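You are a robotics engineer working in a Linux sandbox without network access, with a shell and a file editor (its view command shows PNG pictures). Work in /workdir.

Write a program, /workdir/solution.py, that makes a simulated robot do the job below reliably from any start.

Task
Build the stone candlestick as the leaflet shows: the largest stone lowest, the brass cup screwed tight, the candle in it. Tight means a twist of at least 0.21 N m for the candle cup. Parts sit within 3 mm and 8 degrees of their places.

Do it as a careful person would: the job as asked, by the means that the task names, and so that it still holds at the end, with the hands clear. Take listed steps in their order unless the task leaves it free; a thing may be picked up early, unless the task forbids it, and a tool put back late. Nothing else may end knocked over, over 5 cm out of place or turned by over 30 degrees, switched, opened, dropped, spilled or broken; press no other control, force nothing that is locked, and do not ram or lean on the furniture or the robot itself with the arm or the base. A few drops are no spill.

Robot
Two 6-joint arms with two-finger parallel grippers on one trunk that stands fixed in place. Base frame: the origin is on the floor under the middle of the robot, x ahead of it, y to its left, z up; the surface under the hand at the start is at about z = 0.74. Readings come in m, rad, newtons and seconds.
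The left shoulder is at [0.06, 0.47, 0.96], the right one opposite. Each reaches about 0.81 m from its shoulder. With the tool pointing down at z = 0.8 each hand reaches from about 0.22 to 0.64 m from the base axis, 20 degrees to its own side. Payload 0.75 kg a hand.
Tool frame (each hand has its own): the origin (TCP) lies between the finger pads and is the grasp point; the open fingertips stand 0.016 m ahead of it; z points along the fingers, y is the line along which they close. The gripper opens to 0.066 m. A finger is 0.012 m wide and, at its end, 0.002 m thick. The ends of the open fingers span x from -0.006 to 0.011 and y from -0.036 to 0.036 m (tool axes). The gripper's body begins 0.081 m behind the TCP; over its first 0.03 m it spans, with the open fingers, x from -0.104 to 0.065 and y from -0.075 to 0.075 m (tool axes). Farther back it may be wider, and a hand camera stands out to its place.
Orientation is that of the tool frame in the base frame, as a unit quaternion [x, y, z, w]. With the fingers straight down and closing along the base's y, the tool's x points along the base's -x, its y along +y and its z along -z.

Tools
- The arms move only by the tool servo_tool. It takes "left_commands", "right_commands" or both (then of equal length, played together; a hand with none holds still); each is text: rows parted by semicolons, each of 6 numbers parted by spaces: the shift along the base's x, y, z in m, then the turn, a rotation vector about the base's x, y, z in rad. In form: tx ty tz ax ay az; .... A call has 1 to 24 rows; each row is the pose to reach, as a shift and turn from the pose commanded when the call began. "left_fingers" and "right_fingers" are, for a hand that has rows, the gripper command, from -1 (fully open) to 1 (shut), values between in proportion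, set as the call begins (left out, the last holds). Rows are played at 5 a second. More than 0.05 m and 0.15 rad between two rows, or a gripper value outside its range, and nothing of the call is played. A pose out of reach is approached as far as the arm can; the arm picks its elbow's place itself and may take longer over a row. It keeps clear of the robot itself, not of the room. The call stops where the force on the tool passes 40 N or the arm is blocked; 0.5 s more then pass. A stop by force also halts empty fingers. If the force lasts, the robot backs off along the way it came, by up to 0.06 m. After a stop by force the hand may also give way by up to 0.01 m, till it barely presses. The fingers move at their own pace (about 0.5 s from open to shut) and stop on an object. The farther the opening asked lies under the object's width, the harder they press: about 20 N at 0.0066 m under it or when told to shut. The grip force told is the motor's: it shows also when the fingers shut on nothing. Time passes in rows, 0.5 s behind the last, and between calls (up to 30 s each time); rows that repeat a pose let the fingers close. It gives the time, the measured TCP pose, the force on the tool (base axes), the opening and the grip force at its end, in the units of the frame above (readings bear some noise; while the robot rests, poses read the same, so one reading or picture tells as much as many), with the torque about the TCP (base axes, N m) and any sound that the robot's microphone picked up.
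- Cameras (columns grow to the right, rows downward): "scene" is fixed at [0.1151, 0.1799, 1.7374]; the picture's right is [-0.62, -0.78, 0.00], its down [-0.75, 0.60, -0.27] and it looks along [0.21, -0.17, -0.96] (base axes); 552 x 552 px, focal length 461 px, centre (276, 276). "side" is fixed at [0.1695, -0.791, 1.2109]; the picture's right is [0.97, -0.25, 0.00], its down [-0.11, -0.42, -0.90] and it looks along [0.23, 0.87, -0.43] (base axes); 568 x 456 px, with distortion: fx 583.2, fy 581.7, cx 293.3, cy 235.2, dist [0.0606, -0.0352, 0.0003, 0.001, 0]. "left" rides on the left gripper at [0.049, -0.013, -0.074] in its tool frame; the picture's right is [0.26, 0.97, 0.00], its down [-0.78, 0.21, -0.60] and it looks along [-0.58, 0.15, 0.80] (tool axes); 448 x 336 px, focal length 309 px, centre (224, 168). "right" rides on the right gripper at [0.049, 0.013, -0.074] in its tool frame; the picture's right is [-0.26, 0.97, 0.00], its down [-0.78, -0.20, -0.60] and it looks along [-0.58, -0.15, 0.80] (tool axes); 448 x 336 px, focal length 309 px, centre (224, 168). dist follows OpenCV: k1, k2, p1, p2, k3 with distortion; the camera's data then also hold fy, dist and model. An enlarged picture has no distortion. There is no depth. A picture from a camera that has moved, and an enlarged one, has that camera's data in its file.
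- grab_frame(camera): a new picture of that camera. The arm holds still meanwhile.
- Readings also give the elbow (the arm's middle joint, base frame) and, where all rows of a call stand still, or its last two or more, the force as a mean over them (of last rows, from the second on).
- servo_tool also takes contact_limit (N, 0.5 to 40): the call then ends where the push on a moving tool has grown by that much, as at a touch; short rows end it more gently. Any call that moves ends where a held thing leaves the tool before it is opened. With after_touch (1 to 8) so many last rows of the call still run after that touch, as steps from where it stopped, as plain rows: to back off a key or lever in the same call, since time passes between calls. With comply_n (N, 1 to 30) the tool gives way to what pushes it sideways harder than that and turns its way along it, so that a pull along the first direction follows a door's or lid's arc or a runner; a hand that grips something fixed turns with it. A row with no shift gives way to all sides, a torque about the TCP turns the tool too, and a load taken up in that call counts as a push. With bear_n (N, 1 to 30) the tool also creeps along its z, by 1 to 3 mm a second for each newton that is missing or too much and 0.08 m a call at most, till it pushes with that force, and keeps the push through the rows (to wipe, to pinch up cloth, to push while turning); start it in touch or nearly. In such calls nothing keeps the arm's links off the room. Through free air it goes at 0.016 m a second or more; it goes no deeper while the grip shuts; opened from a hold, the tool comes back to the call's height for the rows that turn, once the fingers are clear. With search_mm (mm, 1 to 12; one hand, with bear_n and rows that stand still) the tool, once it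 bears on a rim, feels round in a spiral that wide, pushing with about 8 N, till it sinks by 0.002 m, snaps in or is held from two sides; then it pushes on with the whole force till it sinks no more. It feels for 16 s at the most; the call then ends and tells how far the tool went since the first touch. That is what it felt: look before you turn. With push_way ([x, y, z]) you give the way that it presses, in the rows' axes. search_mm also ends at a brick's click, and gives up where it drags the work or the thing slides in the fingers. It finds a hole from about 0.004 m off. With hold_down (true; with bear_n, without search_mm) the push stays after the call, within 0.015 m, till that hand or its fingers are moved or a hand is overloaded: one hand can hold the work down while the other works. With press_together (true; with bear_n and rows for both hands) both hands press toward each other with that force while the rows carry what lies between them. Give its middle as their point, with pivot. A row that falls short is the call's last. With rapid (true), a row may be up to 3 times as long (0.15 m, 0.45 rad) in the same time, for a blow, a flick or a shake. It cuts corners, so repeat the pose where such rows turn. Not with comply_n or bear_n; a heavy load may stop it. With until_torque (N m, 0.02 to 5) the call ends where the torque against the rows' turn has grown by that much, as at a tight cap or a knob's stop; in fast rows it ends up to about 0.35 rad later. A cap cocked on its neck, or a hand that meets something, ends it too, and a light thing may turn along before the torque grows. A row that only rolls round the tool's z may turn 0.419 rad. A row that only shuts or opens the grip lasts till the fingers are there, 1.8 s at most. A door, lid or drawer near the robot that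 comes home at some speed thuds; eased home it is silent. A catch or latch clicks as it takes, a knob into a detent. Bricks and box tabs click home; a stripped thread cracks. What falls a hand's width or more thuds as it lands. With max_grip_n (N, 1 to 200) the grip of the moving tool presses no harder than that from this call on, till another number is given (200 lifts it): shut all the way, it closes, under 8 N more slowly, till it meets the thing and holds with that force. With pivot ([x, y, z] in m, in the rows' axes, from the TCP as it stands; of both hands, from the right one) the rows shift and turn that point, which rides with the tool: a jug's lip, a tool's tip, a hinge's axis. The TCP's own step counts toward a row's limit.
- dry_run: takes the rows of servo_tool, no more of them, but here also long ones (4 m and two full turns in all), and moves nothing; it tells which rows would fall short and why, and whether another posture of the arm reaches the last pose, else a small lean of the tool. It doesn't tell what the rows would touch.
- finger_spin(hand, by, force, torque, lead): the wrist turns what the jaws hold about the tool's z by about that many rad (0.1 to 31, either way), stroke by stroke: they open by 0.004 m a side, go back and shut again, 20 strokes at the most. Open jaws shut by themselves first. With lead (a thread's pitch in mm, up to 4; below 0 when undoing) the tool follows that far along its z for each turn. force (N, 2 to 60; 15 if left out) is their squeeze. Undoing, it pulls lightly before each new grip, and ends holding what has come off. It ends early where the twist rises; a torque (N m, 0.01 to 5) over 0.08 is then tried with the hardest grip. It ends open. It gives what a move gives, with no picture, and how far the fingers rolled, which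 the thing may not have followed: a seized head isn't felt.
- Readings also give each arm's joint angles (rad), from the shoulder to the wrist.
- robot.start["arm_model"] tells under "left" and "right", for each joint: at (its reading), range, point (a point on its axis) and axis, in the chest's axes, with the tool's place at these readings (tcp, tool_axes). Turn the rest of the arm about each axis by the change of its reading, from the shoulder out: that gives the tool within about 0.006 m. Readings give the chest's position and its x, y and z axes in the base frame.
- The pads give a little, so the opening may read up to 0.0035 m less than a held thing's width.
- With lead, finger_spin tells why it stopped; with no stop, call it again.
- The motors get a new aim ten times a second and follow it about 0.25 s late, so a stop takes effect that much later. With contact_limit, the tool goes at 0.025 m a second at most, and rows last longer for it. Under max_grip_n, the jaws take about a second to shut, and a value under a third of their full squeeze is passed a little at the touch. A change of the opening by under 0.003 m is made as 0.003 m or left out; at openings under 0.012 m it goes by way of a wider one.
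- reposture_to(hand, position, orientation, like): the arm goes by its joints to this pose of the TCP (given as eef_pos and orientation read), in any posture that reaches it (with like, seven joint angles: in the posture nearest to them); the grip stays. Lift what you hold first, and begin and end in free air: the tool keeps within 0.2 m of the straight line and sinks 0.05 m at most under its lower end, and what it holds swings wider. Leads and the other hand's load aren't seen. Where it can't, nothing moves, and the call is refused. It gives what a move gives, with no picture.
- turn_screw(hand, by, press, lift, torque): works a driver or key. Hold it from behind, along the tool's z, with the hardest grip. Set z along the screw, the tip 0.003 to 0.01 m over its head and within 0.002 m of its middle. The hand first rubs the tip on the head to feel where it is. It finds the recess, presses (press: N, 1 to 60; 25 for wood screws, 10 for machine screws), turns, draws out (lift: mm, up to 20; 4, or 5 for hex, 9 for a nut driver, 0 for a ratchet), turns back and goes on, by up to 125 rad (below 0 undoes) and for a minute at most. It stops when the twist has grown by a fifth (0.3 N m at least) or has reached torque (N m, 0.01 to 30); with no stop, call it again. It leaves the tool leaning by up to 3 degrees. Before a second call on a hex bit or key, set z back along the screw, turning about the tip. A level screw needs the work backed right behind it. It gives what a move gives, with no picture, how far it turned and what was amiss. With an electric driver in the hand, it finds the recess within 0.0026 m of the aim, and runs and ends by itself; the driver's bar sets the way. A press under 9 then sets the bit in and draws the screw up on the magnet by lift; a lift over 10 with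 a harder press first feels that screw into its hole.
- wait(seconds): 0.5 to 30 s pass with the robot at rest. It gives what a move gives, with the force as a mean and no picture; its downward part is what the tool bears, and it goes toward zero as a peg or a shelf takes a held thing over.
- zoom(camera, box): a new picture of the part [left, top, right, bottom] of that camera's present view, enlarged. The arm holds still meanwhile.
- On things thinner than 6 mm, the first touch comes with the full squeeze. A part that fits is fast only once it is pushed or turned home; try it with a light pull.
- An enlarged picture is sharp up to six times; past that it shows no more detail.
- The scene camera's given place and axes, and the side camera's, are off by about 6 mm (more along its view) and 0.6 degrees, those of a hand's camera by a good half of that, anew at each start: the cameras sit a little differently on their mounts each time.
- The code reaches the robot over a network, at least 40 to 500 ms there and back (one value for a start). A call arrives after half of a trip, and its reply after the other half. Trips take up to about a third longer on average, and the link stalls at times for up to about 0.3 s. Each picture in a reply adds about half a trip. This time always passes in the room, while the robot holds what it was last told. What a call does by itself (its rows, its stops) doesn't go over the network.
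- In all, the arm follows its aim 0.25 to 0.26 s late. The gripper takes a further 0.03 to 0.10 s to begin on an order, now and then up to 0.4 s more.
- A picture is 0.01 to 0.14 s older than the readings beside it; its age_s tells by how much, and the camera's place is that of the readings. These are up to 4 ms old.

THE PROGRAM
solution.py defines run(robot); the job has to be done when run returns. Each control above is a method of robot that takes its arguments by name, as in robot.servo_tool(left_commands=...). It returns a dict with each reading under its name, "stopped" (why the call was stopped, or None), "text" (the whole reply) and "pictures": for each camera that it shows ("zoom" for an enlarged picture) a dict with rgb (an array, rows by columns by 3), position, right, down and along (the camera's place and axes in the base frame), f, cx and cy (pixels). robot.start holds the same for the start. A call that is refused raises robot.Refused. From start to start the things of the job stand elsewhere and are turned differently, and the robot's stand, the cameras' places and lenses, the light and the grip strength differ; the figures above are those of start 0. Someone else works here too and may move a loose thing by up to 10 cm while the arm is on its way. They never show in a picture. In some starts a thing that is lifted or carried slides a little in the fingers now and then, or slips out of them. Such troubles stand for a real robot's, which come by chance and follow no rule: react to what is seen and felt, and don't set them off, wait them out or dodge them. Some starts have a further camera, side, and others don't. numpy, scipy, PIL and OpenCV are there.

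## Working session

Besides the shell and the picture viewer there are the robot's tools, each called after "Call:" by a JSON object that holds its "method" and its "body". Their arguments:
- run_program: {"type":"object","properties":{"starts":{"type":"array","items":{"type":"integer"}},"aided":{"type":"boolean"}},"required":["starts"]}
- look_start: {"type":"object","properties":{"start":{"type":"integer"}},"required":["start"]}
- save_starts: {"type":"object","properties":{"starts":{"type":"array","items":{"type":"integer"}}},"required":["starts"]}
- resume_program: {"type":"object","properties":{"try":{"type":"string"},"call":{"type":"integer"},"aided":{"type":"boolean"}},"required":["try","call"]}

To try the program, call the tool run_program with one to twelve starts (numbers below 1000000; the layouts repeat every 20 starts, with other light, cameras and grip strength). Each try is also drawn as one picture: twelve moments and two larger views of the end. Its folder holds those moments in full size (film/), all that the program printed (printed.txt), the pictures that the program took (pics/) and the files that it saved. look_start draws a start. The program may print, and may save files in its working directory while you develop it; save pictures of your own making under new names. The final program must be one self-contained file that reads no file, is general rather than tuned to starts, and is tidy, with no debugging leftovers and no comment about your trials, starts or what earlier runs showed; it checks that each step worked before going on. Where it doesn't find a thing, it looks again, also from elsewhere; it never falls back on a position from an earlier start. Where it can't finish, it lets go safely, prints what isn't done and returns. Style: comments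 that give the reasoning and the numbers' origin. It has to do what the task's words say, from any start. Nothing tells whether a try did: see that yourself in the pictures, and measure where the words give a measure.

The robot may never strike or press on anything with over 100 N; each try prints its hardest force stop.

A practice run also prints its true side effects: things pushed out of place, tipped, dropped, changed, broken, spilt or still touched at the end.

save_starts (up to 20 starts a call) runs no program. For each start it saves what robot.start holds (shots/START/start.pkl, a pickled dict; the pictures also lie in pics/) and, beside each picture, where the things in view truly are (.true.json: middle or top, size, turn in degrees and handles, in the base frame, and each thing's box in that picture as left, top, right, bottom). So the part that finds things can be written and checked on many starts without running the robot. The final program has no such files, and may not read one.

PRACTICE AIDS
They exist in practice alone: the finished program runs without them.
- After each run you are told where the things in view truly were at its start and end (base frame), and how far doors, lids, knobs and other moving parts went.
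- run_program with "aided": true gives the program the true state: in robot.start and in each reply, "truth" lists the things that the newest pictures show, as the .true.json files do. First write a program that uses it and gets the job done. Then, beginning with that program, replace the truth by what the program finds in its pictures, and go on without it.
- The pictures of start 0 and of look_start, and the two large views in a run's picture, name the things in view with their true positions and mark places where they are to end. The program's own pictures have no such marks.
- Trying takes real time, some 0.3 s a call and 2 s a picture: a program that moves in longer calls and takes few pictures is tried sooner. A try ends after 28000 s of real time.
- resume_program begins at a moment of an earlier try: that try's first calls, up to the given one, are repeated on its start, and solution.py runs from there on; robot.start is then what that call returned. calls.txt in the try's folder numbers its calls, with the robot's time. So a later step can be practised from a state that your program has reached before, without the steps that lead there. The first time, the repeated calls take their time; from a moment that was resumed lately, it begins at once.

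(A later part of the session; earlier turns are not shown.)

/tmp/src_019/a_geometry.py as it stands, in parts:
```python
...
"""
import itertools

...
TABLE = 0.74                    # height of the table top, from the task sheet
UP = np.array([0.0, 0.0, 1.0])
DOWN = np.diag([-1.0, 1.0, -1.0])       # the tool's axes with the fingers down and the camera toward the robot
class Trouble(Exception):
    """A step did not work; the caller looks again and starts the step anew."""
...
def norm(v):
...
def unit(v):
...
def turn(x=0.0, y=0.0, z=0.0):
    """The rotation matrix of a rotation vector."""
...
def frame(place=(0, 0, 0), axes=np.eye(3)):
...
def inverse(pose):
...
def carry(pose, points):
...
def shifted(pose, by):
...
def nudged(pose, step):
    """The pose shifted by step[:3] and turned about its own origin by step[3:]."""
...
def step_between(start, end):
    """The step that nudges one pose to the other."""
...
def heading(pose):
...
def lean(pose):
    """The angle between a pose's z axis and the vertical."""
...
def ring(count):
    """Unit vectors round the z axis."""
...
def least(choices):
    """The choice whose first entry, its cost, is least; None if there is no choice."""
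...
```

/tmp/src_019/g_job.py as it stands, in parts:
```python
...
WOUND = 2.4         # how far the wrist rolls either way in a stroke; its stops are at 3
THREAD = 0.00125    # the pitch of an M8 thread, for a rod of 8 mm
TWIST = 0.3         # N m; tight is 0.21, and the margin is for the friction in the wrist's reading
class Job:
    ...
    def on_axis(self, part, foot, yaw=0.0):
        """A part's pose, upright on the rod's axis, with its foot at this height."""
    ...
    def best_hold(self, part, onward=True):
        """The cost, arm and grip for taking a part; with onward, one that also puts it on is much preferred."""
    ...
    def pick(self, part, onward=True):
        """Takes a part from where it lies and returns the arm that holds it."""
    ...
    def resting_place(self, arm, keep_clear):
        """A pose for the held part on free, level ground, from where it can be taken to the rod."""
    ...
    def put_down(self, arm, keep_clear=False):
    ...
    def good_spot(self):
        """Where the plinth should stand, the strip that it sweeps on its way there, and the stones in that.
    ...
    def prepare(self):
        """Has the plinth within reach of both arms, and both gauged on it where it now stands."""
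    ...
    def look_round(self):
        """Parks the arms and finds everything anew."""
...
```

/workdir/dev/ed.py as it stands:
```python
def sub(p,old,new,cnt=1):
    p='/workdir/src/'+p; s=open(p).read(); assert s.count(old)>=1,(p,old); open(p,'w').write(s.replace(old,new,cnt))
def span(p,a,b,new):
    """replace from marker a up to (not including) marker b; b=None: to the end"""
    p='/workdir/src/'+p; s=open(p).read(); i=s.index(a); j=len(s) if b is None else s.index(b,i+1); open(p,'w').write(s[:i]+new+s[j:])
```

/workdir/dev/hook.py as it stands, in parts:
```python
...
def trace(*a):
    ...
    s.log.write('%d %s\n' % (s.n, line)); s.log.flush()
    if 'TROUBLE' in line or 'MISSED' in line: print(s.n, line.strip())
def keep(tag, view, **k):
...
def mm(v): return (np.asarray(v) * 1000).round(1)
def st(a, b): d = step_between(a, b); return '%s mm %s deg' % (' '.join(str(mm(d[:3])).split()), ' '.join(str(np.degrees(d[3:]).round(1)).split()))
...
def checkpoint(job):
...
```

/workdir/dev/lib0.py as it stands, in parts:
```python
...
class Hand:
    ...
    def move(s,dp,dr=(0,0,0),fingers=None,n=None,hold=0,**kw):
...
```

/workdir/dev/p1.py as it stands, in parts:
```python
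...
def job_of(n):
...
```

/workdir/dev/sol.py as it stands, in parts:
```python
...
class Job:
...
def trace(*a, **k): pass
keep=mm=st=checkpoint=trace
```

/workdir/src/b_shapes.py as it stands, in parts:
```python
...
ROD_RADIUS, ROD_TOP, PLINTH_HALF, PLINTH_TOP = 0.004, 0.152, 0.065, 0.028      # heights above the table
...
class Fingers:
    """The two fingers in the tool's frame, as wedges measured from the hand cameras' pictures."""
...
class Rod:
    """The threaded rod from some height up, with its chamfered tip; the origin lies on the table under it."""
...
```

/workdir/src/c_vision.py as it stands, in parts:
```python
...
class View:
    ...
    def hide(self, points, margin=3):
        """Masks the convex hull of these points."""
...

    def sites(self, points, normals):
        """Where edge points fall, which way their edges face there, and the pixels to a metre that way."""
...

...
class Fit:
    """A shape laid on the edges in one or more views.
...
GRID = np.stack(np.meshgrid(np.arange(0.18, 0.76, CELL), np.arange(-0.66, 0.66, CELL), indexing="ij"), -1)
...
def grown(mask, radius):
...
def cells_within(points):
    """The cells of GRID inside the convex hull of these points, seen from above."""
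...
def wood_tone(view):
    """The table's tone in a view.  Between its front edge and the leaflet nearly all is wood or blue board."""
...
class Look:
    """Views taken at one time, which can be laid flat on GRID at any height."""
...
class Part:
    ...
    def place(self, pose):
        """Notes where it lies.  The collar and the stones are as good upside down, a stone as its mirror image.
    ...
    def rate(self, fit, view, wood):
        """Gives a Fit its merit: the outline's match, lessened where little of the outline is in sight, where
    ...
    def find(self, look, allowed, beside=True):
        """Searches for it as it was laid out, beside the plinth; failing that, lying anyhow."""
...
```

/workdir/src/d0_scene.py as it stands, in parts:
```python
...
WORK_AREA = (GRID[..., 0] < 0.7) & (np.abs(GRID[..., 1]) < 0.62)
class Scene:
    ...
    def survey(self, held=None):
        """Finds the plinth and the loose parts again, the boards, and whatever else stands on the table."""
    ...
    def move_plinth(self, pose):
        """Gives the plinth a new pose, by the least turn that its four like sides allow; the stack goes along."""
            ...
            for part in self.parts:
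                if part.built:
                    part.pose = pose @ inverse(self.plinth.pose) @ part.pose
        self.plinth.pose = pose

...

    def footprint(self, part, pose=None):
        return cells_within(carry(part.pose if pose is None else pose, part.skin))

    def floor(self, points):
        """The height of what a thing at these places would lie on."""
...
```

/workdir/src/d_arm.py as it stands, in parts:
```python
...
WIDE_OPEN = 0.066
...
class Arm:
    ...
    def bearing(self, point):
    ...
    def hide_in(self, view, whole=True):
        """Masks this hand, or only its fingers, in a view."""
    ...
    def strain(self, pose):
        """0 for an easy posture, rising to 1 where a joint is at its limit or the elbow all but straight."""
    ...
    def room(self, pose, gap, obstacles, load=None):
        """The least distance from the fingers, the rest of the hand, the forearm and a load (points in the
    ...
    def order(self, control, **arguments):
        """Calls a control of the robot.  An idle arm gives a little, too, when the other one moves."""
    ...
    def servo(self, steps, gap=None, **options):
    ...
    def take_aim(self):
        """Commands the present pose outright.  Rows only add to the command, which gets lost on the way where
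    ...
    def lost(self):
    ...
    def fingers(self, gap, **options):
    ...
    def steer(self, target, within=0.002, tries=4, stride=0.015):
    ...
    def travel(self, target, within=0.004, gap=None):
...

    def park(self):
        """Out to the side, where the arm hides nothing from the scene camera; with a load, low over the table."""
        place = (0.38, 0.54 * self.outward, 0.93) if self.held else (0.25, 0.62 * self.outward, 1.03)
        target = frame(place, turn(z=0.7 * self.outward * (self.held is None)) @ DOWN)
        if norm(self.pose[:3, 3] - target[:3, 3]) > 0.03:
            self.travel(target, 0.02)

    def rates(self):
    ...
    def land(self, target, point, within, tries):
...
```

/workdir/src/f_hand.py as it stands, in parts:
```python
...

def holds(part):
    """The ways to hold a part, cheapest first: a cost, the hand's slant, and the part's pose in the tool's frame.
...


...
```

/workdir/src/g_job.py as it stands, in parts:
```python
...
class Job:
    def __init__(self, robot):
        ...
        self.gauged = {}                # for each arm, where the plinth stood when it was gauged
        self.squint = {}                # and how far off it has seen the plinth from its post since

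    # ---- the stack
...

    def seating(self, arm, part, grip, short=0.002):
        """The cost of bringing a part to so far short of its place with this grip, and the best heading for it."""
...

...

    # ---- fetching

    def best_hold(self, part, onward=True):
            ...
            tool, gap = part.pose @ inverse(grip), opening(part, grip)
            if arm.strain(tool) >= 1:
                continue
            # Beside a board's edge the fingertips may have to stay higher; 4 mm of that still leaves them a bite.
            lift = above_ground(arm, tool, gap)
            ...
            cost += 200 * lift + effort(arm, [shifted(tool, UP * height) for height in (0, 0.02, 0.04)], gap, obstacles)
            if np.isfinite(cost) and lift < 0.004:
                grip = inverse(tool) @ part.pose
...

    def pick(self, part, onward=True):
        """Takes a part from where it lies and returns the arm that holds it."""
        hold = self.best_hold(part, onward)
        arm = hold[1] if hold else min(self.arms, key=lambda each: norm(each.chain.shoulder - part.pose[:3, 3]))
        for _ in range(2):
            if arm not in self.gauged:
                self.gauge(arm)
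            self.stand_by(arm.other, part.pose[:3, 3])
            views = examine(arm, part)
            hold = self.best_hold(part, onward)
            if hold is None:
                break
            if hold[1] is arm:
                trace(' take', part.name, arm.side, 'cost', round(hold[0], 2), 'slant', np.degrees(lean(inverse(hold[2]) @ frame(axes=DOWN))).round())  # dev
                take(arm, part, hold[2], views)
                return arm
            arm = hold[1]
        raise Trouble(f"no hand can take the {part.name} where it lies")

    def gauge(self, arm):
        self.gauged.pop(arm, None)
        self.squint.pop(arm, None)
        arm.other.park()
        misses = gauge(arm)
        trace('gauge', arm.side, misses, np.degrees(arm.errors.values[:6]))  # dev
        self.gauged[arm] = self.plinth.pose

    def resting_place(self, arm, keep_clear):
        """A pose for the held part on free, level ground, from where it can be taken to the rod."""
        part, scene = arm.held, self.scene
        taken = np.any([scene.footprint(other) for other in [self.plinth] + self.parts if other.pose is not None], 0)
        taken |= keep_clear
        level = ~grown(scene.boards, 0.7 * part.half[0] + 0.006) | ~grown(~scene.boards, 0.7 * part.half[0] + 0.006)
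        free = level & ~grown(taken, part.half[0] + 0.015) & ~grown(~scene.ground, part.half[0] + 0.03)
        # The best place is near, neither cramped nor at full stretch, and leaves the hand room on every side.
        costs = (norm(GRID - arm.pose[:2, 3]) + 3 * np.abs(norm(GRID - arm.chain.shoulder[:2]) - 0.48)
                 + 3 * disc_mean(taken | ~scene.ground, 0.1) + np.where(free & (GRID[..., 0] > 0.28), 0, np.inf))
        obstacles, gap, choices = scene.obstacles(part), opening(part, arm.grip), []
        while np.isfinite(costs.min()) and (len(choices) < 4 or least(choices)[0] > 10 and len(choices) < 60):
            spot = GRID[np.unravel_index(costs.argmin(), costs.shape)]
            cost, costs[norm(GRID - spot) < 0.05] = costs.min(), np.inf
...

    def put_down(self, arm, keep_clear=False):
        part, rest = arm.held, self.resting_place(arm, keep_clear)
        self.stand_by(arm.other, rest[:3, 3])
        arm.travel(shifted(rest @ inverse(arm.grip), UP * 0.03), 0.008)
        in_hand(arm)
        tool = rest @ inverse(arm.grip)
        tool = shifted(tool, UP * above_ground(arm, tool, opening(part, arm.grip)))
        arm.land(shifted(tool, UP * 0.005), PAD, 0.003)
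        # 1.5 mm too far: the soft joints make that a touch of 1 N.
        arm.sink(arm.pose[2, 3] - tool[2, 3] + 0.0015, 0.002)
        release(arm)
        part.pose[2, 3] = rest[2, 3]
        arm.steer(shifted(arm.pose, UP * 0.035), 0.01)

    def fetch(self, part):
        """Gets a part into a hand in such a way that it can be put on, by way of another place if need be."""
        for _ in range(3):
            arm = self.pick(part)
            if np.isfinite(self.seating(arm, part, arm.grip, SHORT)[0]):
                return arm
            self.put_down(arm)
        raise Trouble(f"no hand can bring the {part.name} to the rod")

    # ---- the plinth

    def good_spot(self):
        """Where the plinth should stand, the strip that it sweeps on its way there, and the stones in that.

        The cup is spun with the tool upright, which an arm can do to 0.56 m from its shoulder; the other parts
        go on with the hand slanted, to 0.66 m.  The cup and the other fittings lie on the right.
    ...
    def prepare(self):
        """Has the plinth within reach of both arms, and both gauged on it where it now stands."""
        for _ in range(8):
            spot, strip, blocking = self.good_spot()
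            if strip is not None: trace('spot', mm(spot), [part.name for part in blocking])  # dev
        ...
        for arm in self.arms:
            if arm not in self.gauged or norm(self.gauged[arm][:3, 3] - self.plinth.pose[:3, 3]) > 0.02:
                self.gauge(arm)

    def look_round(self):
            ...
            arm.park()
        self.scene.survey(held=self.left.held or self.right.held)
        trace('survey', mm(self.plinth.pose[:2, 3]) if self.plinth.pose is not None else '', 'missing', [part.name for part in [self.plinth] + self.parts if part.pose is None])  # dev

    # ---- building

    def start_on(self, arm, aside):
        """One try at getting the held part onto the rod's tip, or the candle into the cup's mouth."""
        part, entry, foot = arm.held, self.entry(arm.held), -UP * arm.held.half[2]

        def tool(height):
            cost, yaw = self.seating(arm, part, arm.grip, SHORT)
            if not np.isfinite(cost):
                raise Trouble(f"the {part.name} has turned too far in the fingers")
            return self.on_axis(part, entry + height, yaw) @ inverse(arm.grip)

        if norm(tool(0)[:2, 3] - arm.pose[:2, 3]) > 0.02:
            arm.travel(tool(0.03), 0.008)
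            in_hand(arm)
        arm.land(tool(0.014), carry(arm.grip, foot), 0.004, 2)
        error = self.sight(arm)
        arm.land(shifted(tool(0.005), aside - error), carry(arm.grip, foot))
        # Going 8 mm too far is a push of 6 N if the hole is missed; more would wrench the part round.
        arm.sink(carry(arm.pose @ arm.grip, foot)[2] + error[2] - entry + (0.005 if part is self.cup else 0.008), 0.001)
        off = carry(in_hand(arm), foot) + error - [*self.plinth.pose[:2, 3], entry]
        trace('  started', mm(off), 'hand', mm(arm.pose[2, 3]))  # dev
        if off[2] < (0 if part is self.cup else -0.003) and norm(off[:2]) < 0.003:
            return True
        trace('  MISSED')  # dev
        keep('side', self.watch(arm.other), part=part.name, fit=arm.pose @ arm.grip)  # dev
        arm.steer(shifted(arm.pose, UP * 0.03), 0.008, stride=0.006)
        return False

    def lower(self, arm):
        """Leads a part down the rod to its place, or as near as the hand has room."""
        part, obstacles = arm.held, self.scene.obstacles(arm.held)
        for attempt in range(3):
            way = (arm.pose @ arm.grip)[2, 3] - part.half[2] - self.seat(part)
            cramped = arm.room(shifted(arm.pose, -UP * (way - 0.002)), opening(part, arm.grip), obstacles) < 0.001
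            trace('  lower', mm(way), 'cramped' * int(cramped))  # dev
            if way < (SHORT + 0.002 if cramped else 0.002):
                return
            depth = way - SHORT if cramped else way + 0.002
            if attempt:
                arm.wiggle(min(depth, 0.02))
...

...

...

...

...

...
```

```bash
cd /workdir && python3 - <<'EOF'
import sys; sys.path.insert(0,'dev')
from ed import *
p='g_job.py'
span(p,'SHORT = ','WOUND','')
sub(p,'''        self.squint = {}                # and how far off it has seen the plinth from its post since
''','''        self.tight = False
''')
span(p,'    def seating(self','    # ---- fetching','''    def started(self, part):
        """Whether a part is on the rod, or the candle in the cup, though maybe not yet home."""
        return part.pose is not None and norm(part.pose[:2, 3] - self.plinth.pose[:2, 3]) < 0.005

    def seating(self, arm, part, grip):
        """The cost of putting a part on with this grip, and the best heading for it.  Where the hand has no room
        to follow it all the way, it may slide the last bit by itself; that costs the more, the longer it is."""
        tool, obstacles, gap = inverse(grip), self.scene.obstacles(part), opening(part, grip)
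        straight = arm.bearing(self.plinth.pose[:3, 3]) - heading(tool @ frame(axes=DOWN))
        offs = (WOUND,) if part is self.cup and spins_true(grip) else (0, -0.4, 0.4, -0.9, 0.9, np.pi)
        for short, extra in ((0.002, 0), (0.008, 2), (0.025, 5)):
            feet = self.entry(part) + 0.02, min(self.seat(part) + short, self.entry(part) - 0.005)
            cost, yaw = least((0.5 * abs(off) * (len(offs) > 1) + effort(
                arm, [self.on_axis(part, foot, straight + off) @ tool for foot in feet], gap, obstacles), straight + off)
                for off in offs)
            if np.isfinite(cost):
                break
        return cost + extra + 1.5 * (part is self.cup and not spins_true(grip)), yaw

    # ---- watching

    def posts(self, arm):
        """Two places from where an idle arm sees the rod, from the front and from its own side; the nearer one
        first.  At 0.38 m and more its hand stays clear of the other one's over the rod."""
        aim, obstacles, posts = self.plinth.pose[:3, 3] + UP * 0.1, self.scene.obstacles(), []
        for facing in (0.6, 1.85):
            poses = [(abs(pitch - 0.45) + 2 * abs(off) + 0.42 - distance,
                      aimed(arm, aim, distance, turn(z=-arm.outward * (facing + off)) @ turn(y=-pitch) @ DOWN))
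                     for pitch in (0.45, 0.3) for off in (0, -0.2, 0.2, -0.45, 0.45) for distance in (0.42, 0.38)]
            posts.append(least((cost + effort(arm, [pose], WIDE_OPEN, obstacles, 0.02), pose) for cost, pose in poses))
        posts = [pose for cost, pose in posts if np.isfinite(cost)]
        if not posts:
            raise Trouble(f"the {arm.side} hand has no place to watch the rod from")
        return sorted(posts, key=lambda pose: norm(pose[:3, 3] - arm.pose[:3, 3]))

    def stand_by(self, arm, busy):
        """Has an arm wait at a post, or further off if the other one has work to do near that."""
        posts = [post for post in self.posts(arm) if norm(post[:2, 3] - busy[:2]) > 0.25] if arm in self.gauged else []
        if posts:
            arm.stand(posts[0])
        else:
            arm.park()

    def watch(self, watcher):
        """A view of the whole candlestick.  The plinth in it sets the view right, and shows if it was nudged."""
        plinth, worker = self.plinth, watcher.other
        top = ROD_TOP + 0.05 + 0.08 * self.cup.built
        view = watcher.look(carry(plinth.pose, np.vstack([plinth.shape.corners, 0.05 * ring(4) + UP * top])))
        if norm(worker.pose[:2, 3] - plinth.pose[:2, 3]) < 0.1:
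            worker.hide_in(view)
        covers = [carry(worker.pose @ worker.grip if part is worker.held else part.pose, part.skin)
                  for part in self.parts if part is worker.held or self.started(part)]
        fit = Fit(plinth.shape, plinth.pose, [view.without(*covers)], [0.003] * 3 + [0.004, 0.004, 0.05], 0.006)
        trace('  watch', round(fit.match, 2), st(plinth.pose, fit.pose))  # dev
        if fit.match < 0.5:
            keep('plinth', view, fit=fit.pose)  # dev
            raise Trouble("the plinth is not where it was")
        # Up to 3 mm, what a gauged arm sees amiss may be its own error.
        slip = (fit.pose[:3, 3] - plinth.pose[:3, 3]) * [1, 1, 0]
        self.scene.move_plinth(frame(plinth.pose[:3, 3] + slip * (norm(slip) > 0.003), turn(z=heading(fit.pose))))
        view.pose = plinth.pose @ inverse(fit.pose) @ view.pose
        return view

    def close_up(self, watcher):
        """An enlarged view of the other hand's load over the rod's tip or the cup, and set right by that."""
        worker, whole = watcher.other, self.watch(watcher)
        shape, pose = Rod(max(self.plinth.shape.built, ROD_TOP - 0.04), 0.001), self.plinth.pose
        if worker.held is self.candle:
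            shape, pose = self.cup.shape, self.on_axis(self.cup, self.seat(self.cup))
        load, mouth = carry(worker.pose @ worker.grip, worker.held.skin), np.r_[pose[:2, 3], self.entry(worker.held)]
        view = watcher.look(np.vstack([load, mouth - UP * 0.03]))
        view.pose = whole.pose
        worker.hide_in(view)
        fit = Fit(shape, pose, [view.without(load)], [0.001, 0.001] + [0.0001] * 4, 0.0015)
        across = unit(np.cross(UP, mouth - view.eye))
        trace('  tip', round(fit.match, 2), mm((fit.pose - pose)[:3, 3] @ across))  # dev
        if fit.match > 0.4:
            view.pose = shifted(view.pose, across * ((pose - fit.pose)[:3, 3] @ across))
        return view

    def sight(self, arm):
        """By how much a held part's foot is not where its own hand's camera and the arm's reading have it.  The
        other hand's camera measures that from two sides, with the rod in the same pictures."""
        part, views, foot = arm.held, [], -UP * arm.held.half[2]
        for post in self.posts(arm.other):
            arm.other.stand(post)
            views.append(self.close_up(arm.other))
            keep('side', views[-1], part=part.name, fit=arm.pose @ arm.grip)  # dev
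            views[-1].pose = inverse(arm.pose) @ views[-1].pose
        in_hand(arm)
        fit = Fit(part.shape, arm.grip, views, [0.0015] * 3 + [0.008] * 3, 0.004, PLAY / 2)
        error = carry(arm.pose @ fit.pose, foot) - carry(arm.pose @ arm.grip, foot)
        trace('  sight', np.round(fit.matches, 2), 'error', mm(error), st(arm.grip, fit.pose), 'foot', mm(carry(arm.pose @ fit.pose, foot) - self.plinth.pose[:3, 3] - UP * (self.entry(part) - TABLE)), 'lean', np.degrees(lean(arm.pose @ fit.pose)).round(1))  # dev
        return error * (fit.match > 0.5)

    def on_rod(self, part, watcher):
        """Whether a part is seen on the rod's axis.  If it is as low and as level as the task wants, with a third
        of the allowance to spare, it counts as built."""
        view, best = self.watch(watcher), None
        wood, seat = wood_tone(view), self.seat(part)
        yaws = [heading(part.pose)] if self.started(part) else []
        yaws += list(np.arange(8) * np.pi / 4) if isinstance(part.shape, Stone) else [0.0]
        tilt = 0.02 if isinstance(part.shape, Stone) else 0.006
        for foot, yaw in itertools.product(np.arange(seat, self.entry(part), 0.004), yaws):
            fit = part.rate(Fit(part.shape, self.on_axis(part, foot, yaw), [view],
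                                [0.0004, 0.0004, 0.002, tilt, tilt, 0.2], 0.003, PLAY / 2), view, wood)
            if best is None or fit.match + fit.merit > best.match + best.merit:
                best = fit
            if best.merit > 0.7:
                break
        proud = best.pose[2, 3] - part.half[2] - seat
        trace('  on rod', part.name, round(best.match, 2), round(best.merit, 2), st(self.on_axis(part, seat, yaws[0]), best.pose))  # dev
        keep('placed', view, part=part.name, fit=best.pose)  # dev
        if best.match + best.merit < 0.85:
            return False
        part.pose = best.pose
        part.built = proud < 0.002 and lean(best.pose) < 0.095 and (self.tight or part is not self.cup)
        if part.built:
            self.plinth.shape.built = min(seat + 2 * part.half[2] - TABLE, ROD_TOP)
        return True

''')
sub(p,'''            if arm.strain(tool) >= 1:
                continue
            # Beside a board's edge the fingertips may have to stay higher; 4 mm of that still leaves them a bite.''','''            if arm.strain(tool) >= 1 or (part is self.cup and self.started(part) and not spins_true(grip)):
                continue
            # Beside a board's edge the fingertips may have to stay higher; 6 mm of that still leaves them a bite.''')
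sub(p,'lift < 0.004:','lift < 0.006:')
span(p,'    def pick(self','    def resting_place','''    def pick(self, part, onward=True):
        """Takes a part from where it lies and returns the arm that holds it."""
        hold = self.best_hold(part, onward)
        arm = hold[1] if hold else min(self.arms, key=lambda each: norm(each.chain.shoulder - part.pose[:3, 3]))
        for _ in range(5):
            if arm not in self.gauged:
                self.gauge(arm)
            self.stand_by(arm.other, part.pose[:3, 3])
            examine(arm, part)
            hold = self.best_hold(part, onward)
            if hold is None:
                self.rake(arm, part)
            elif hold[1] is not arm:
                arm = hold[1]
            else:
                trace(' take', part.name, arm.side, 'cost', round(hold[0], 2), 'slant', np.degrees(lean(inverse(hold[2]) @ frame(axes=DOWN))).round())  # dev
                grasp(arm, part, hold[2])
                # Pegs and the candle's ring hold a part for the first 20 mm, so those go slowly and straight up.
                arm.steer(shifted(arm.pose, UP * 0.03), 0.008, stride=0.004)
                in_hand(arm)
                return arm
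        raise Trouble(f"no hand can take the {part.name} where it lies")

    def rake(self, arm, part):
        """Draws a part that no hand can take 45 mm over free ground, with both fingertips behind it."""
        scene, middle, skin = self.scene, part.pose[:3, 3], carry(part.pose, part.skin)
        obstacles, gap, choices = scene.obstacles(part), 1.1 * part.half[1], []
        taken = grown(scene.taken(part) | ~scene.ground, 0.003) & ~grown(scene.footprint(part), 0.006)
        for way, facing, pitch, behind in itertools.product(ring(16), (1, -1), (0, 0.3, 0.6, -0.3), (0.006, 0.016)):
            goal = cells_within(skin + 0.045 * way)
            if (cells_within(np.vstack([skin, skin + 0.045 * way])) & taken).any():
                continue
            axes = turn(z=np.arctan2(*facing * way[1::-1])) @ turn(y=-pitch) @ DOWN
            tips = middle + way * (((skin - middle) @ way).min() - behind - 0.005)
            path = tips + np.outer(np.linspace(0, behind + 0.047, 8), way)
            path[:, 2] = scene.floor(path).max() + 0.005
            start, end = (frame(place - axes @ Fingers.tip.mean(0), axes) for place in path[[0, -1]])
            if path[0, 2] < middle[2] + 0.004:
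                # It had best end on level ground, in easy reach, and not have to climb a board's edge.
                floors = scene.floor(GRID[goal])
                cost = (effort(arm, [start, shifted(start, UP * 0.03)], gap, np.vstack([obstacles, skin]))
                        + effort(arm, [end], gap, obstacles) + 20 * behind + 300 * floors.std()
                        + 100 * max(floors.max() - skin[:, 2].min(), 0)
                        + 10 * abs(norm(middle[:2] + 0.045 * way[:2] - arm.chain.shoulder[:2]) - 0.45))
                choices.append((cost + 0.3 * scene.random.random(), start, end, way))
        cost, start, end, way = least(choices) or [np.inf] * 4
        if not np.isfinite(cost):
            raise Trouble(f"no hand can take the {part.name} where it lies")
        trace(' rake', part.name, round(cost, 1), way)  # dev
        arm.travel(shifted(start, UP * 0.04), 0.004, gap)
        arm.land(shifted(start, UP * 0.025), PAD, 0.002, 4)
        arm.settle(start[2, 3])
        arm.steer(end, 0.006, 2, stride=0.004)
        arm.steer(shifted(arm.pose, UP * 0.04 - 0.005 * way), 0.01)
        part.pose, part.handled = shifted(part.pose, 0.045 * way), True

    def gauge(self, arm):
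        self.gauged.pop(arm, None)
        arm.other.park()
        misses = gauge(arm)
        trace('gauge', arm.side, misses, np.degrees(arm.errors.values[:6]))  # dev
        self.gauged[arm] = self.plinth.pose

''')
sub(p,'''        part, scene = arm.held, self.scene
        taken = np.any([scene.footprint(other) for other in [self.plinth] + self.parts if other.pose is not None], 0)
        taken |= keep_clear
''','''        part, scene = arm.held, self.scene
        taken = scene.taken(part) | keep_clear
''')
span(p,'    def put_down(self','    # ---- the plinth','''    def put_down(self, arm, keep_clear=False):
        part, rest, short = arm.held, self.resting_place(arm, keep_clear), 0.0
        self.stand_by(arm.other, rest[:3, 3])
        arm.travel(shifted(rest @ inverse(arm.grip), UP * 0.035), 0.008)
        try:
            in_hand(arm)
        except Trouble:
            if not arm.held:
                raise
            short = 0.008       # it is not known how far the part hangs out of the fingers
        tool = rest @ inverse(arm.grip)
        tool = shifted(tool, UP * (above_ground(arm, tool, opening(part, arm.grip)) + short))
        arm.land(shifted(tool, UP * 0.008), PAD, 0.003, 3)
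        # 1.5 mm too far: the soft joints make that a touch of 1 N.
        arm.sink(arm.pose[2, 3] - tool[2, 3] + 0.0015, 0.002)
        release(arm)
        part.pose[2, 3] = rest[2, 3]
        arm.steer(shifted(arm.pose, UP * (part.half[2] + 0.03)), 0.01)

    def fetch(self, part):
        """Gets a part into a hand in such a way that it can be put on, by way of another place if need be."""
        for _ in range(3):
            arm = self.pick(part)
            if np.isfinite(self.seating(arm, part, arm.grip)[0]):
                return arm
            self.put_down(arm)
        raise Trouble(f"no hand can bring the {part.name} to the rod")

''')
sub(p,'''        for _ in range(8):
            spot, strip, blocking = self.good_spot()''','''        # With more than two stones on, the rod can only be held so high up that the plinth would tip.
        for _ in range(0 if self.parts[2].built else 8):
            spot, strip, blocking = self.good_spot()''')
sub(p,'''            if arm not in self.gauged or norm(self.gauged[arm][:3, 3] - self.plinth.pose[:3, 3]) > 0.02:
                self.gauge(arm)''','''            if arm not in self.gauged or (norm(self.gauged[arm][:3, 3] - self.plinth.pose[:3, 3]) > 0.03
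                                          and not self.parts[0].built):
                self.gauge(arm)''')
sub(p,'self.scene.survey(held=self.left.held or self.right.held)','self.scene.survey(self.left.held or self.right.held)')
span(p,'    # ---- building',None,'''    # ---- building

    def start_on(self, arm, aside):
        """One try at getting the held part onto the rod's tip, or the candle into the cup's mouth."""
        part, entry, foot = arm.held, self.entry(arm.held), -UP * arm.held.half[2]
        cost, yaw = self.seating(arm, part, arm.grip)
        if not np.isfinite(cost):
            raise Trouble(f"the {part.name} has turned too far in the fingers")

        def tool(height):
            return self.on_axis(part, entry + height, yaw) @ inverse(arm.grip)

        def off():
            return carry(in_hand(arm), foot) + error - [*self.plinth.pose[:2, 3], entry]

        if norm(step_between(arm.pose, tool(0))[[0, 1, 5]] * [1, 1, 0.1]) > 0.02:
            arm.travel(tool(0.035), 0.008)
            in_hand(arm)
        arm.land(tool(0.016), carry(arm.grip, foot), 0.003, 2)
        error = self.sight(arm)
        # The chamfers of the rod and the hole forgive 1.3 mm; the look after landing shows if the part has slid.
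        for _ in range(3):
            arm.land(shifted(tool(0.005), aside - error), carry(arm.grip, foot), 0.0006, 8)
            here = off()
            if norm((here - aside)[:2]) < 0.0009:
                break
        trace('  over', mm(here))  # dev
        # Going 7 mm too far is a push of 5 N if the hole is missed; more would wrench the part round.
        arm.sink(here[2] + 0.007, 0.001)
        here = off()
        trace('  started', mm(here), 'hand', mm(arm.pose[2, 3]))  # dev
        if here[2] < -0.002 and norm(here[:2]) < 0.003:
            return True
        trace('  missed')  # dev
        keep('side', self.watch(arm.other), part=part.name, fit=arm.pose @ arm.grip)  # dev
        arm.steer(shifted(arm.pose, UP * 0.03), 0.008, stride=0.006)
        return False

    def lower(self, arm):
        """Leads a part down to its place, or as near as the hand has room."""
        part, obstacles = arm.held, self.scene.obstacles(arm.held)

        def way():
            depths = np.arange((arm.pose @ arm.grip)[2, 3] - part.half[2] - self.seat(part), 0, -0.002)
            return next((depth for depth in depths if arm.room(
                shifted(arm.pose, -UP * depth), opening(part, arm.grip), obstacles) > 0.001), 0.0)

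        left = way()
        arm.sink(left + 0.002, 0.004)
        # If it binds on the way, the arm is left pressing.  A wiggle frees it; it is sent deeper only while that helps.
        for attempt in range(4):
            in_hand(arm)
            before, left = left, way()
            trace('  lower', mm(left), 'of', mm((arm.pose @ arm.grip)[2, 3] - part.half[2] - self.seat(part)))  # dev
            if left < 0.003 or (attempt > 1 and left > before - 0.002):
                return
            arm.wiggle(min(left, 0.008) * (attempt > 0))

    def roll(self, arm, to, step, lead=0.0, **options):
        """Rolls the wrist to an angle, in rows of so many rad; tells whether a rising twist stopped it.  The axis
        is the commanded one, so that no other joint is asked to move."""
        way = to - arm.chain.angles(arm.reading)[5]
        calls = int(abs(way) / 3) + 1
        for _ in range(calls):
            angles = np.linspace(0, way / calls, int(abs(way / calls) / step) + 2)[1:]
            reply = arm.servo(np.outer(angles, np.kron([lead / (2 * np.pi), 1], arm.aim[:3, 2])), **options)
            trace('   roll', np.round(arm.chain.angles(arm.reading)[5], 2), 'at', mm(arm.pose[:3, 3] - self.plinth.pose[:3, 3]), 'lean', np.degrees(lean(arm.pose @ frame(axes=DOWN))).round(1), 'T', reply[arm.side + '_ft_torque'][2], 'gap', mm(arm.gap))  # dev
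            if reply["stopped"]:
                return True
        return False

    def screw(self, arm):
        """Turns the cup down, stroke by stroke, until it is tight twice running."""
        checkpoint(self)  # dev
        arm.take_aim()
        stops, gap = 0, opening(self.cup, arm.grip)
        for stroke in range(10):
            if stroke:
                arm.fingers(gap)
                self.roll(arm, -WOUND, 0.4)
                arm.fingers(0.0)
                if arm.gap < 2 * self.cup.half[0] - 0.005:
                    raise arm.lost()
            stops = stops + 1 if self.roll(arm, WOUND, 0.135, THREAD, until_torque=TWIST) else 0
            self.on_rod(self.cup, arm.other); self.cup.pose = None  # dev
            if stops == 2:
                self.tight = True
                return

    def put_on(self, part):
        """Takes a part to its place, lets go, and looks whether it is there."""
        again = self.started(part)
        if again:
            hold = self.best_hold(part)
            if hold is None:
                raise Trouble(f"no hand can take the {part.name} where it has stuck")
            _, arm, grip = hold
            arm.other.stand(self.posts(arm.other)[0])
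            grasp(arm, part, grip)
        else:
            self.prepare()
            arm = self.fetch(part)
            arm.other.stand(self.posts(arm.other)[0])
            if not any(self.start_on(arm, aside) for aside in np.vstack([np.zeros((2, 3)), 0.001 * ring(4)])):
                raise Trouble(f"the {part.name} does not go on")
        try:
            if part is not self.cup:
                self.lower(arm)
            elif again or spins_true(arm.grip):     # else it is left on the rod, to be taken again more truly
                self.screw(arm)
        finally:
            if arm.held:
                release(arm)
        clear = max(self.entry(part), self.seat(part) + 2 * part.half[2]) + 0.035
        arm.steer(shifted(arm.pose, UP * (clear - arm.pose[2, 3])), 0.01, stride=0.01)
        if not self.on_rod(part, arm.other):
            raise Trouble(f"the {part.name} is not on the rod")

    def hunt(self, part):
        """Looks for a part with the hands' cameras, over the whole table, beginning at the plinth."""
        spots = [np.array([x, y, TABLE]) for x in (0.33, 0.53) for y in (-0.42, -0.14, 0.14, 0.42)]
        for spot in sorted(spots, key=lambda each: norm(each - self.plinth.pose[:3, 3])):
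            arm = self.left if spot[1] > 0 else self.right
            arm.other.park()
            for pose in viewpoints(arm, spot, 1, (0.36, 0.44), 0.5, TABLE + 0.2, lambda each: each[:2, 2]):
                arm.travel(pose, 0.02, WIDE_OPEN)
                view = arm.look()
                keep('hunt', view)  # dev
                fit = part.find(Look([view]), WORK_AREA)
                if fit:
                    part.place(fit.pose)
                    return
        raise Trouble(f"the {part.name} is not to be found")

    def recover(self, part):
        """After a trouble: the hands free and out of the way, and everything found anew."""
        for arm in self.arms:
            if not arm.held and arm.gap < 0.015:        # they may have shut on the rod
                arm.fingers(0.03)
        self.look_round()
        for arm in self.arms:
            if arm.held:
                self.put_down(arm)
                return
        if part.handled and self.right in self.gauged:
            self.right.stand(self.posts(self.right)[0])
            self.on_rod(part, self.right)

    def build(self):
        troubled = False
        self.look_round()
        for part in self.parts:
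            if part.built: continue  # dev
            trace('==', part.name)  # dev
            checkpoint(self)  # dev
            for _ in range(8):
                try:
                    if troubled:
                        self.recover(part)
                    troubled = False
                    if part.pose is None:
                        self.hunt(part)
                    if not part.built:
                        self.put_on(part)
                except Trouble as trouble:
                    trace('TROUBLE', trouble)  # dev
                    troubled = True
                if part.built:
                    break
            else:
                raise Trouble(f"the {part.name} could not be put in its place")
        for arm in self.arms:
            arm.park()
''')
sub('d0_scene.py','''    def footprint(self, part, pose=None):
        return cells_within(carry(part.pose if pose is None else pose, part.skin))
''','''    def footprint(self, part):
        return cells_within(carry(part.pose, part.skin))

    def taken(self, but):
        """The cells under all parts but one."""
        return np.any([self.footprint(part) for part in [self.plinth] + self.parts
                       if part.pose is not None and part is not but], 0)
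''')
sub('d0_scene.py','''                if part.built:
                    part.pose = pose @''','''                if part.pose is not None and norm(part.pose[:2, 3] - self.plinth.pose[:2, 3]) < 0.005:
                    part.pose = pose @''')
sub('c_vision.py','''    def sites(self''','''    def without(self, *bodies):
        """A copy of the view with these sets of points hidden."""
        view = copy.copy(self)
        view.open = self.open.copy()
        for points in bodies:
            view.hide(points)
        return view

    def sites(self''')
sub('a_geometry.py','import itertools','import copy\nimport itertools')
sub('d_arm.py','''        target = frame(place, turn(z=0.7 * self.outward * (self.held is None)) @ DOWN)
        if norm(self.pose[:3, 3] - target[:3, 3]) > 0.03:
            self.travel(target, 0.02)
''','''        self.stand(frame(place, turn(z=0.7 * self.outward * (self.held is None)) @ DOWN))
''')
sub('d_arm.py','''    def park(self):''','''    def stand(self, target):
        """Goes to a place to wait or watch from, unless the hand is about there."""
        if norm(self.pose[:3, 3] - target[:3, 3]) > 0.03:
            self.travel(target, 0.02, None if self.held else WIDE_OPEN)

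    def park(self):''')
sub('f_hand.py','''def holds(part):''','''def spins_true(grip):
    """Whether a part sits on the axis that the wrist rolls about, to 1.5 mm and 1.5 degrees."""
    return abs(grip[0, 3]) < 0.0015 and lean(grip @ frame(axes=DOWN)) < 0.026


def holds(part):''')
EOF
python3 dev/build.py && cat > dev/p3.py <<'EOF'
from p1 import *
for n in range(20):
    j=job_of(n); spot,strip,bl=j.good_spot(); here=j.plinth.pose[:2,3].copy(); j.plinth.pose=shifted(j.plinth.pose,np.r_[spot-here,0]); o=''
    for a in j.arms:
        for P in j.posts(a):
            c=P@a.errors.mount; s=j.plinth.pose[:3,3]+UP*.1-c[:3,3]; o+=' %s %4d/%2d/%.2f/s%.1f'%(a.side[0],np.degrees(np.arctan2(s[1],s[0])),np.degrees(np.arcsin(-unit(s)[2])),norm(s),a.strain(P))
    print(n,(spot*100).round(),o)
EOF
python3 dev/p3.py & python3 dev/p1.py; wait
```

```text
1851 lines
0 [38. -4.]  l  -24/28/0.42/s0.0 l  -96/28/0.42/s0.0 r   95/28/0.42/s0.0 r   24/28/0.42/s0.0
1 [39. -3.]  l  -96/28/0.42/s0.0 l  -24/28/0.42/s0.0 r   24/28/0.42/s0.0 r   96/28/0.42/s0.0
2 [38. -4.]  l  -96/28/0.42/s0.0 l  -24/28/0.42/s0.0 r   24/28/0.42/s0.0 r   96/28/0.42/s0.0
3 [38. -4.]  l  -96/28/0.42/s0.0 l  -24/28/0.42/s0.0 r   95/28/0.42/s0.0 r   24/28/0.42/s0.0
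4 [38. -4.]  l  -95/28/0.42/s0.0 l  -24/28/0.42/s0.0 r   95/28/0.42/s0.0 r   24/28/0.42/s0.0
5 [38. -4.]  l  -96/28/0.42/s0.0 l  -24/28/0.42/s0.0 r   95/28/0.42/s0.0 r   24/28/0.42/s0.0
6 [38. -4.]  l  -96/28/0.42/s0.0 l  -24/28/0.42/s0.0 r   95/28/0.42/s0.0 r   24/28/0.42/s0.0
7 [36.  1.]  l  -95/28/0.42/s0.0 l  -24/28/0.42/s0.0 r   96/28/0.42/s0.0 r   24/28/0.42/s0.0
8 [38. -4.]  l  -24/28/0.42/s0.0 l  -96/28/0.42/s0.0 r   95/28/0.42/s0.0 r   24/28/0.42/s0.0
9 [35. -2.]  l  -96/28/0.42/s0.0 l  -24/28/0.42/s0.0 r   95/28/0.42/s0.0 r   24/28/0.42/s0.0
10 [37. -5.]  l  -95/28/0.42/s0.0 l  -24/28/0.42/s0.0 r   95/28/0.42/s0.0 r   24/28/0.42/s0.0
11 [34. -7.]  l  -96/28/0.42/s0.0 l  -24/28/0.42/s0.0 r   96/27/0.42/s0.0 r   24/27/0.42/s0.0
12 [38. -4.]  l  -24/27/0.42/s0.0 l  -95/27/0.42/s0.0 r   96/28/0.42/s0.0 r   24/28/0.42/s0.0
13 [38. -4.]  l  -95/28/0.42/s0.0 l  -24/28/0.42/s0.0 r   95/28/0.42/s0.0 r   24/28/0.42/s0.0
14 [38. -4.]  l  -96/28/0.42/s0.0 l  -24/28/0.42/s0.0 r   24/28/0.42/s0.0 r   95/28/0.42/s0.0
15 [38. -4.]  l  -96/28/0.42/s0.0 l  -24/28/0.42/s0.0 r   24/27/0.42/s0.0 r   95/27/0.42/s0.0
16 [41. -7.]  l  -95/28/0.42/s0.0 l  -24/28/0.42/s0.0 r   24/28/0.42/s0.0 r   96/28/0.42/s0.0
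17 [35. -2.]  l  -96/28/0.42/s0.0 l  -24/28/0.42/s0.0 r   95/28/0.42/s0.0 r   24/28/0.42/s0.0
18 [38. -4.]  l  -24/28/0.42/s0.0 l  -95/28/0.42/s0.0 r   96/28/0.42/s0.0 r   24/28/0.42/s0.0
19 [38. -4.]  l  -24/28/0.42/s0.0 l  -96/28/0.42/s0.0 r   95/28/0.42/s0.0 r   24/28/0.42/s0.0
0 [38. -4.] 11 [0.6, 0.54]  gre:-- whi:l1.7/12 red(21):l2.8/24 tan:l1.5/17 bla:l1.2/17 col:r0.6/0 dri:r0.3/0 cup:r0.2/0 can:r0.1/9 3.3s
1 [39. -3.] 20 [0.6, 0.55]  gre:-- whi:l1.9/17 red:l1.4/17 tan:l2.4/9 bla:l1.3/17 col:r0.6/9 dri:r0.4/0 cup:r0.3/0 can:r0.1/9 2.9s
2 [38. -4.] 17 [0.6, 0.54]  gre:l1.5/26 whi:l2.4/19 red:-- tan:l1.6/17 bla:l2.2/17 col:r0.6/0 dri:r0.3/0 cup:r0.2/0 can:r0.1/9 3.5s
3 [38. -4.] 11 [0.6, 0.54]  gre:l2.0/26 whi(15):l1.5/19 red:l1.4/17 tan:-- bla:l1.5/17 col:r0.6/0 dri:r0.3/0 cup:r0.2/0 can:r0.1/9 3.5s
4 [38. -4.] 9 [0.6, 0.54]  gre:l1.8/27 whi:l1.7/17 red:r1.2/0 tan:l1.3/17 bla:l1.3/17 col:r0.6/0 dri:r0.3/0 cup:r0.2/0 can:r0.1/9 4.2s
5 [38. -4.] 8 [0.6, 0.54]  gre:l1.9/26 whi:l1.5/26 red:l1.5/19 tan:-- bla:l1.3/17 col:r0.6/0 dri:r0.3/0 cup:r0.3/0 can:r0.1/9 3.3s
6 [38. -4.] 15 [0.6, 0.54]  gre:l2.7/27 whi:l2.2/19 red:-- tan:l2.2/17 bla:l1.3/17 col:r0.6/0 dri:r0.3/0 cup:r0.2/0 can:r0.1/9 4.0s
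7 [36.  1.] 21 [0.55, 0.57]  gre(25):l2.6/27 whi(15):l1.4/12 red:-- tan:l1.2/9 bla:l1.0/0 col:r0.7/9 dri:r0.4/9 cup:r1.1/0 can:r0.3/17 2.6s
8 [38. -4.] 9 [0.6, 0.54]  gre(24):l2.6/27 whi:l2.0/12 red:l1.3/19 tan:l1.5/17 bla:l1.2/17 col:r0.6/0 dri:r0.3/0 cup:r0.2/0 can:r0.1/9 4.1s
9 [35. -2.] 13 [0.57, 0.54]  gre:-- whi:l2.1/12 red:-- tan(12):l1.3/9 bla:l1.2/9 col:r0.6/0 dri:r0.3/0 cup:r0.2/0 can:r0.1/9 2.5s
10 [37. -5.] 10 [0.61, 0.52]  gre(16):-- whi:l1.5/17 red:r1.3/0 tan:-- bla:l1.3/17 col:r0.6/0 dri:r0.3/0 cup:r0.3/0 can:r0.1/0 2.7s
11 [34. -7.] 6 [0.61, 0.49]  gre(6):l2.6/35 whi:l1.5/17 red:l1.4/17 tan:l2.3/19 bla:l1.3/17 col:r0.6/11 dri:r0.3/0 cup:r0.3/0 can:r0.1/0 3.5s
12 [38. -4.] 10 [0.6, 0.54]  gre(21):l2.2/27 whi:l1.9/17 red:l2.3/19 tan(29):l1.8/19 bla:l1.3/17 col:r0.6/0 dri:r0.3/0 cup:r0.2/0 can:r0.1/9 3.5s
13 [38. -4.] 14 [0.6, 0.54]  gre(15):l1.5/26 whi:l1.5/17 red:l1.5/17 tan(15):l1.6/17 bla:l1.3/17 col:r0.6/0 dri:r0.3/0 cup:r0.2/0 can:r0.1/9 3.3s
14 [38. -4.] 10 [0.6, 0.54]  gre:l1.9/27 whi:l2.1/17 red:l1.4/17 tan:l2.3/17 bla:l1.2/17 col:r0.6/0 dri:r0.3/0 cup:r0.2/0 can:r0.1/9 3.7s
15 [38. -4.] 11 [0.6, 0.54]  gre:l1.9/26 whi(19):l1.5/19 red:-- tan:l1.9/17 bla:l1.2/17 col:r0.6/0 dri:r0.3/0 cup:r0.2/0 can:r0.1/9 4.1s
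16 [41. -7.] 12 [0.64, 0.53]  gre:l2.8/27 whi:l1.5/26 red(21):r0.6/9 tan:r1.2/9 bla:l1.7/26 col:r0.6/0 dri:r0.3/0 cup:r0.2/0 can:r0.1/9 4.2s
17 [35. -2.] 16 [0.57, 0.54]  gre:r2.2/26 whi:l1.5/17 red:-- tan(21):l1.0/17 bla:l1.1/9 col:r0.6/0 dri:r0.3/0 cup:r0.2/0 can:r0.1/9 4.2s
18 [38. -4.] 10 [0.6, 0.54]  gre:l1.6/26 whi(17):l0.9/26 red:l1.3/17 tan:l1.5/17 bla:l1.7/17 col:r0.6/0 dri:r0.3/0 cup:r0.2/0 can:r0.1/9 3.4s
19 [38. -4.] 14 [0.6, 0.54]  gre:-- whi:l2.7/12 red:-- tan:l1.3/17 bla:l1.3/17 col:r0.6/0 dri:r0.3/0 cup:r0.2/0 can:r0.1/9 3.1s
```

```bash
cd /workdir && sed -i "s/    if 'TROUBLE' in line or 'MISSED' in line: print(s.n, line.strip())/    if 'TROUBLE' in line: print(s.n, line.strip()[8:])/" dev/hook.py && cat > dev/x8.py <<'EOF'
import os
def spin(self, arm):
    for i in range(5):
        r = arm.order(self.robot.finger_spin, hand=arm.side, by=12, force=20, torque=0.3, lead=1.25)
        trace('  spin', r['text'][:600].replace('\n', ' | '), 'at', mm(arm.pose[:3, 3] - self.plinth.pose[:3, 3]), arm.joints)
        self.on_rod(self.cup, arm.other); self.cup.pose = None
        if 'twist' in r['text'] or 'tight' in r['text']: break
    self.tight = True
def main(job):
    global WOUND
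    if int(os.getcwd().split('start')[-1].split('/')[0]) in (9, 6): Job.screw = spin; WOUND = 0.0
    job.look_round(); job.prepare()
    for p in job.parts[:7]: p.built = True
    job.build()
EOF
grep -n getcwd dev/x*.py | head -3; python3 dev/build.py hook x8
```

```text
dev/x6.py:3:    N = int(os.getcwd().split('start')[-1]); rng = np.random.default_rng(N); job.look_round(); job.prepare(); checkpoint(job)
dev/x7.py:36:    N = int(os.getcwd().split('start')[-1]); rng = np.random.default_rng(N); job.look_round()
dev/x8.py:11:    if int(os.getcwd().split('start')[-1].split('/')[0]) in (9, 6): Job.screw = spin; WOUND = 0.0
1851 lines
```

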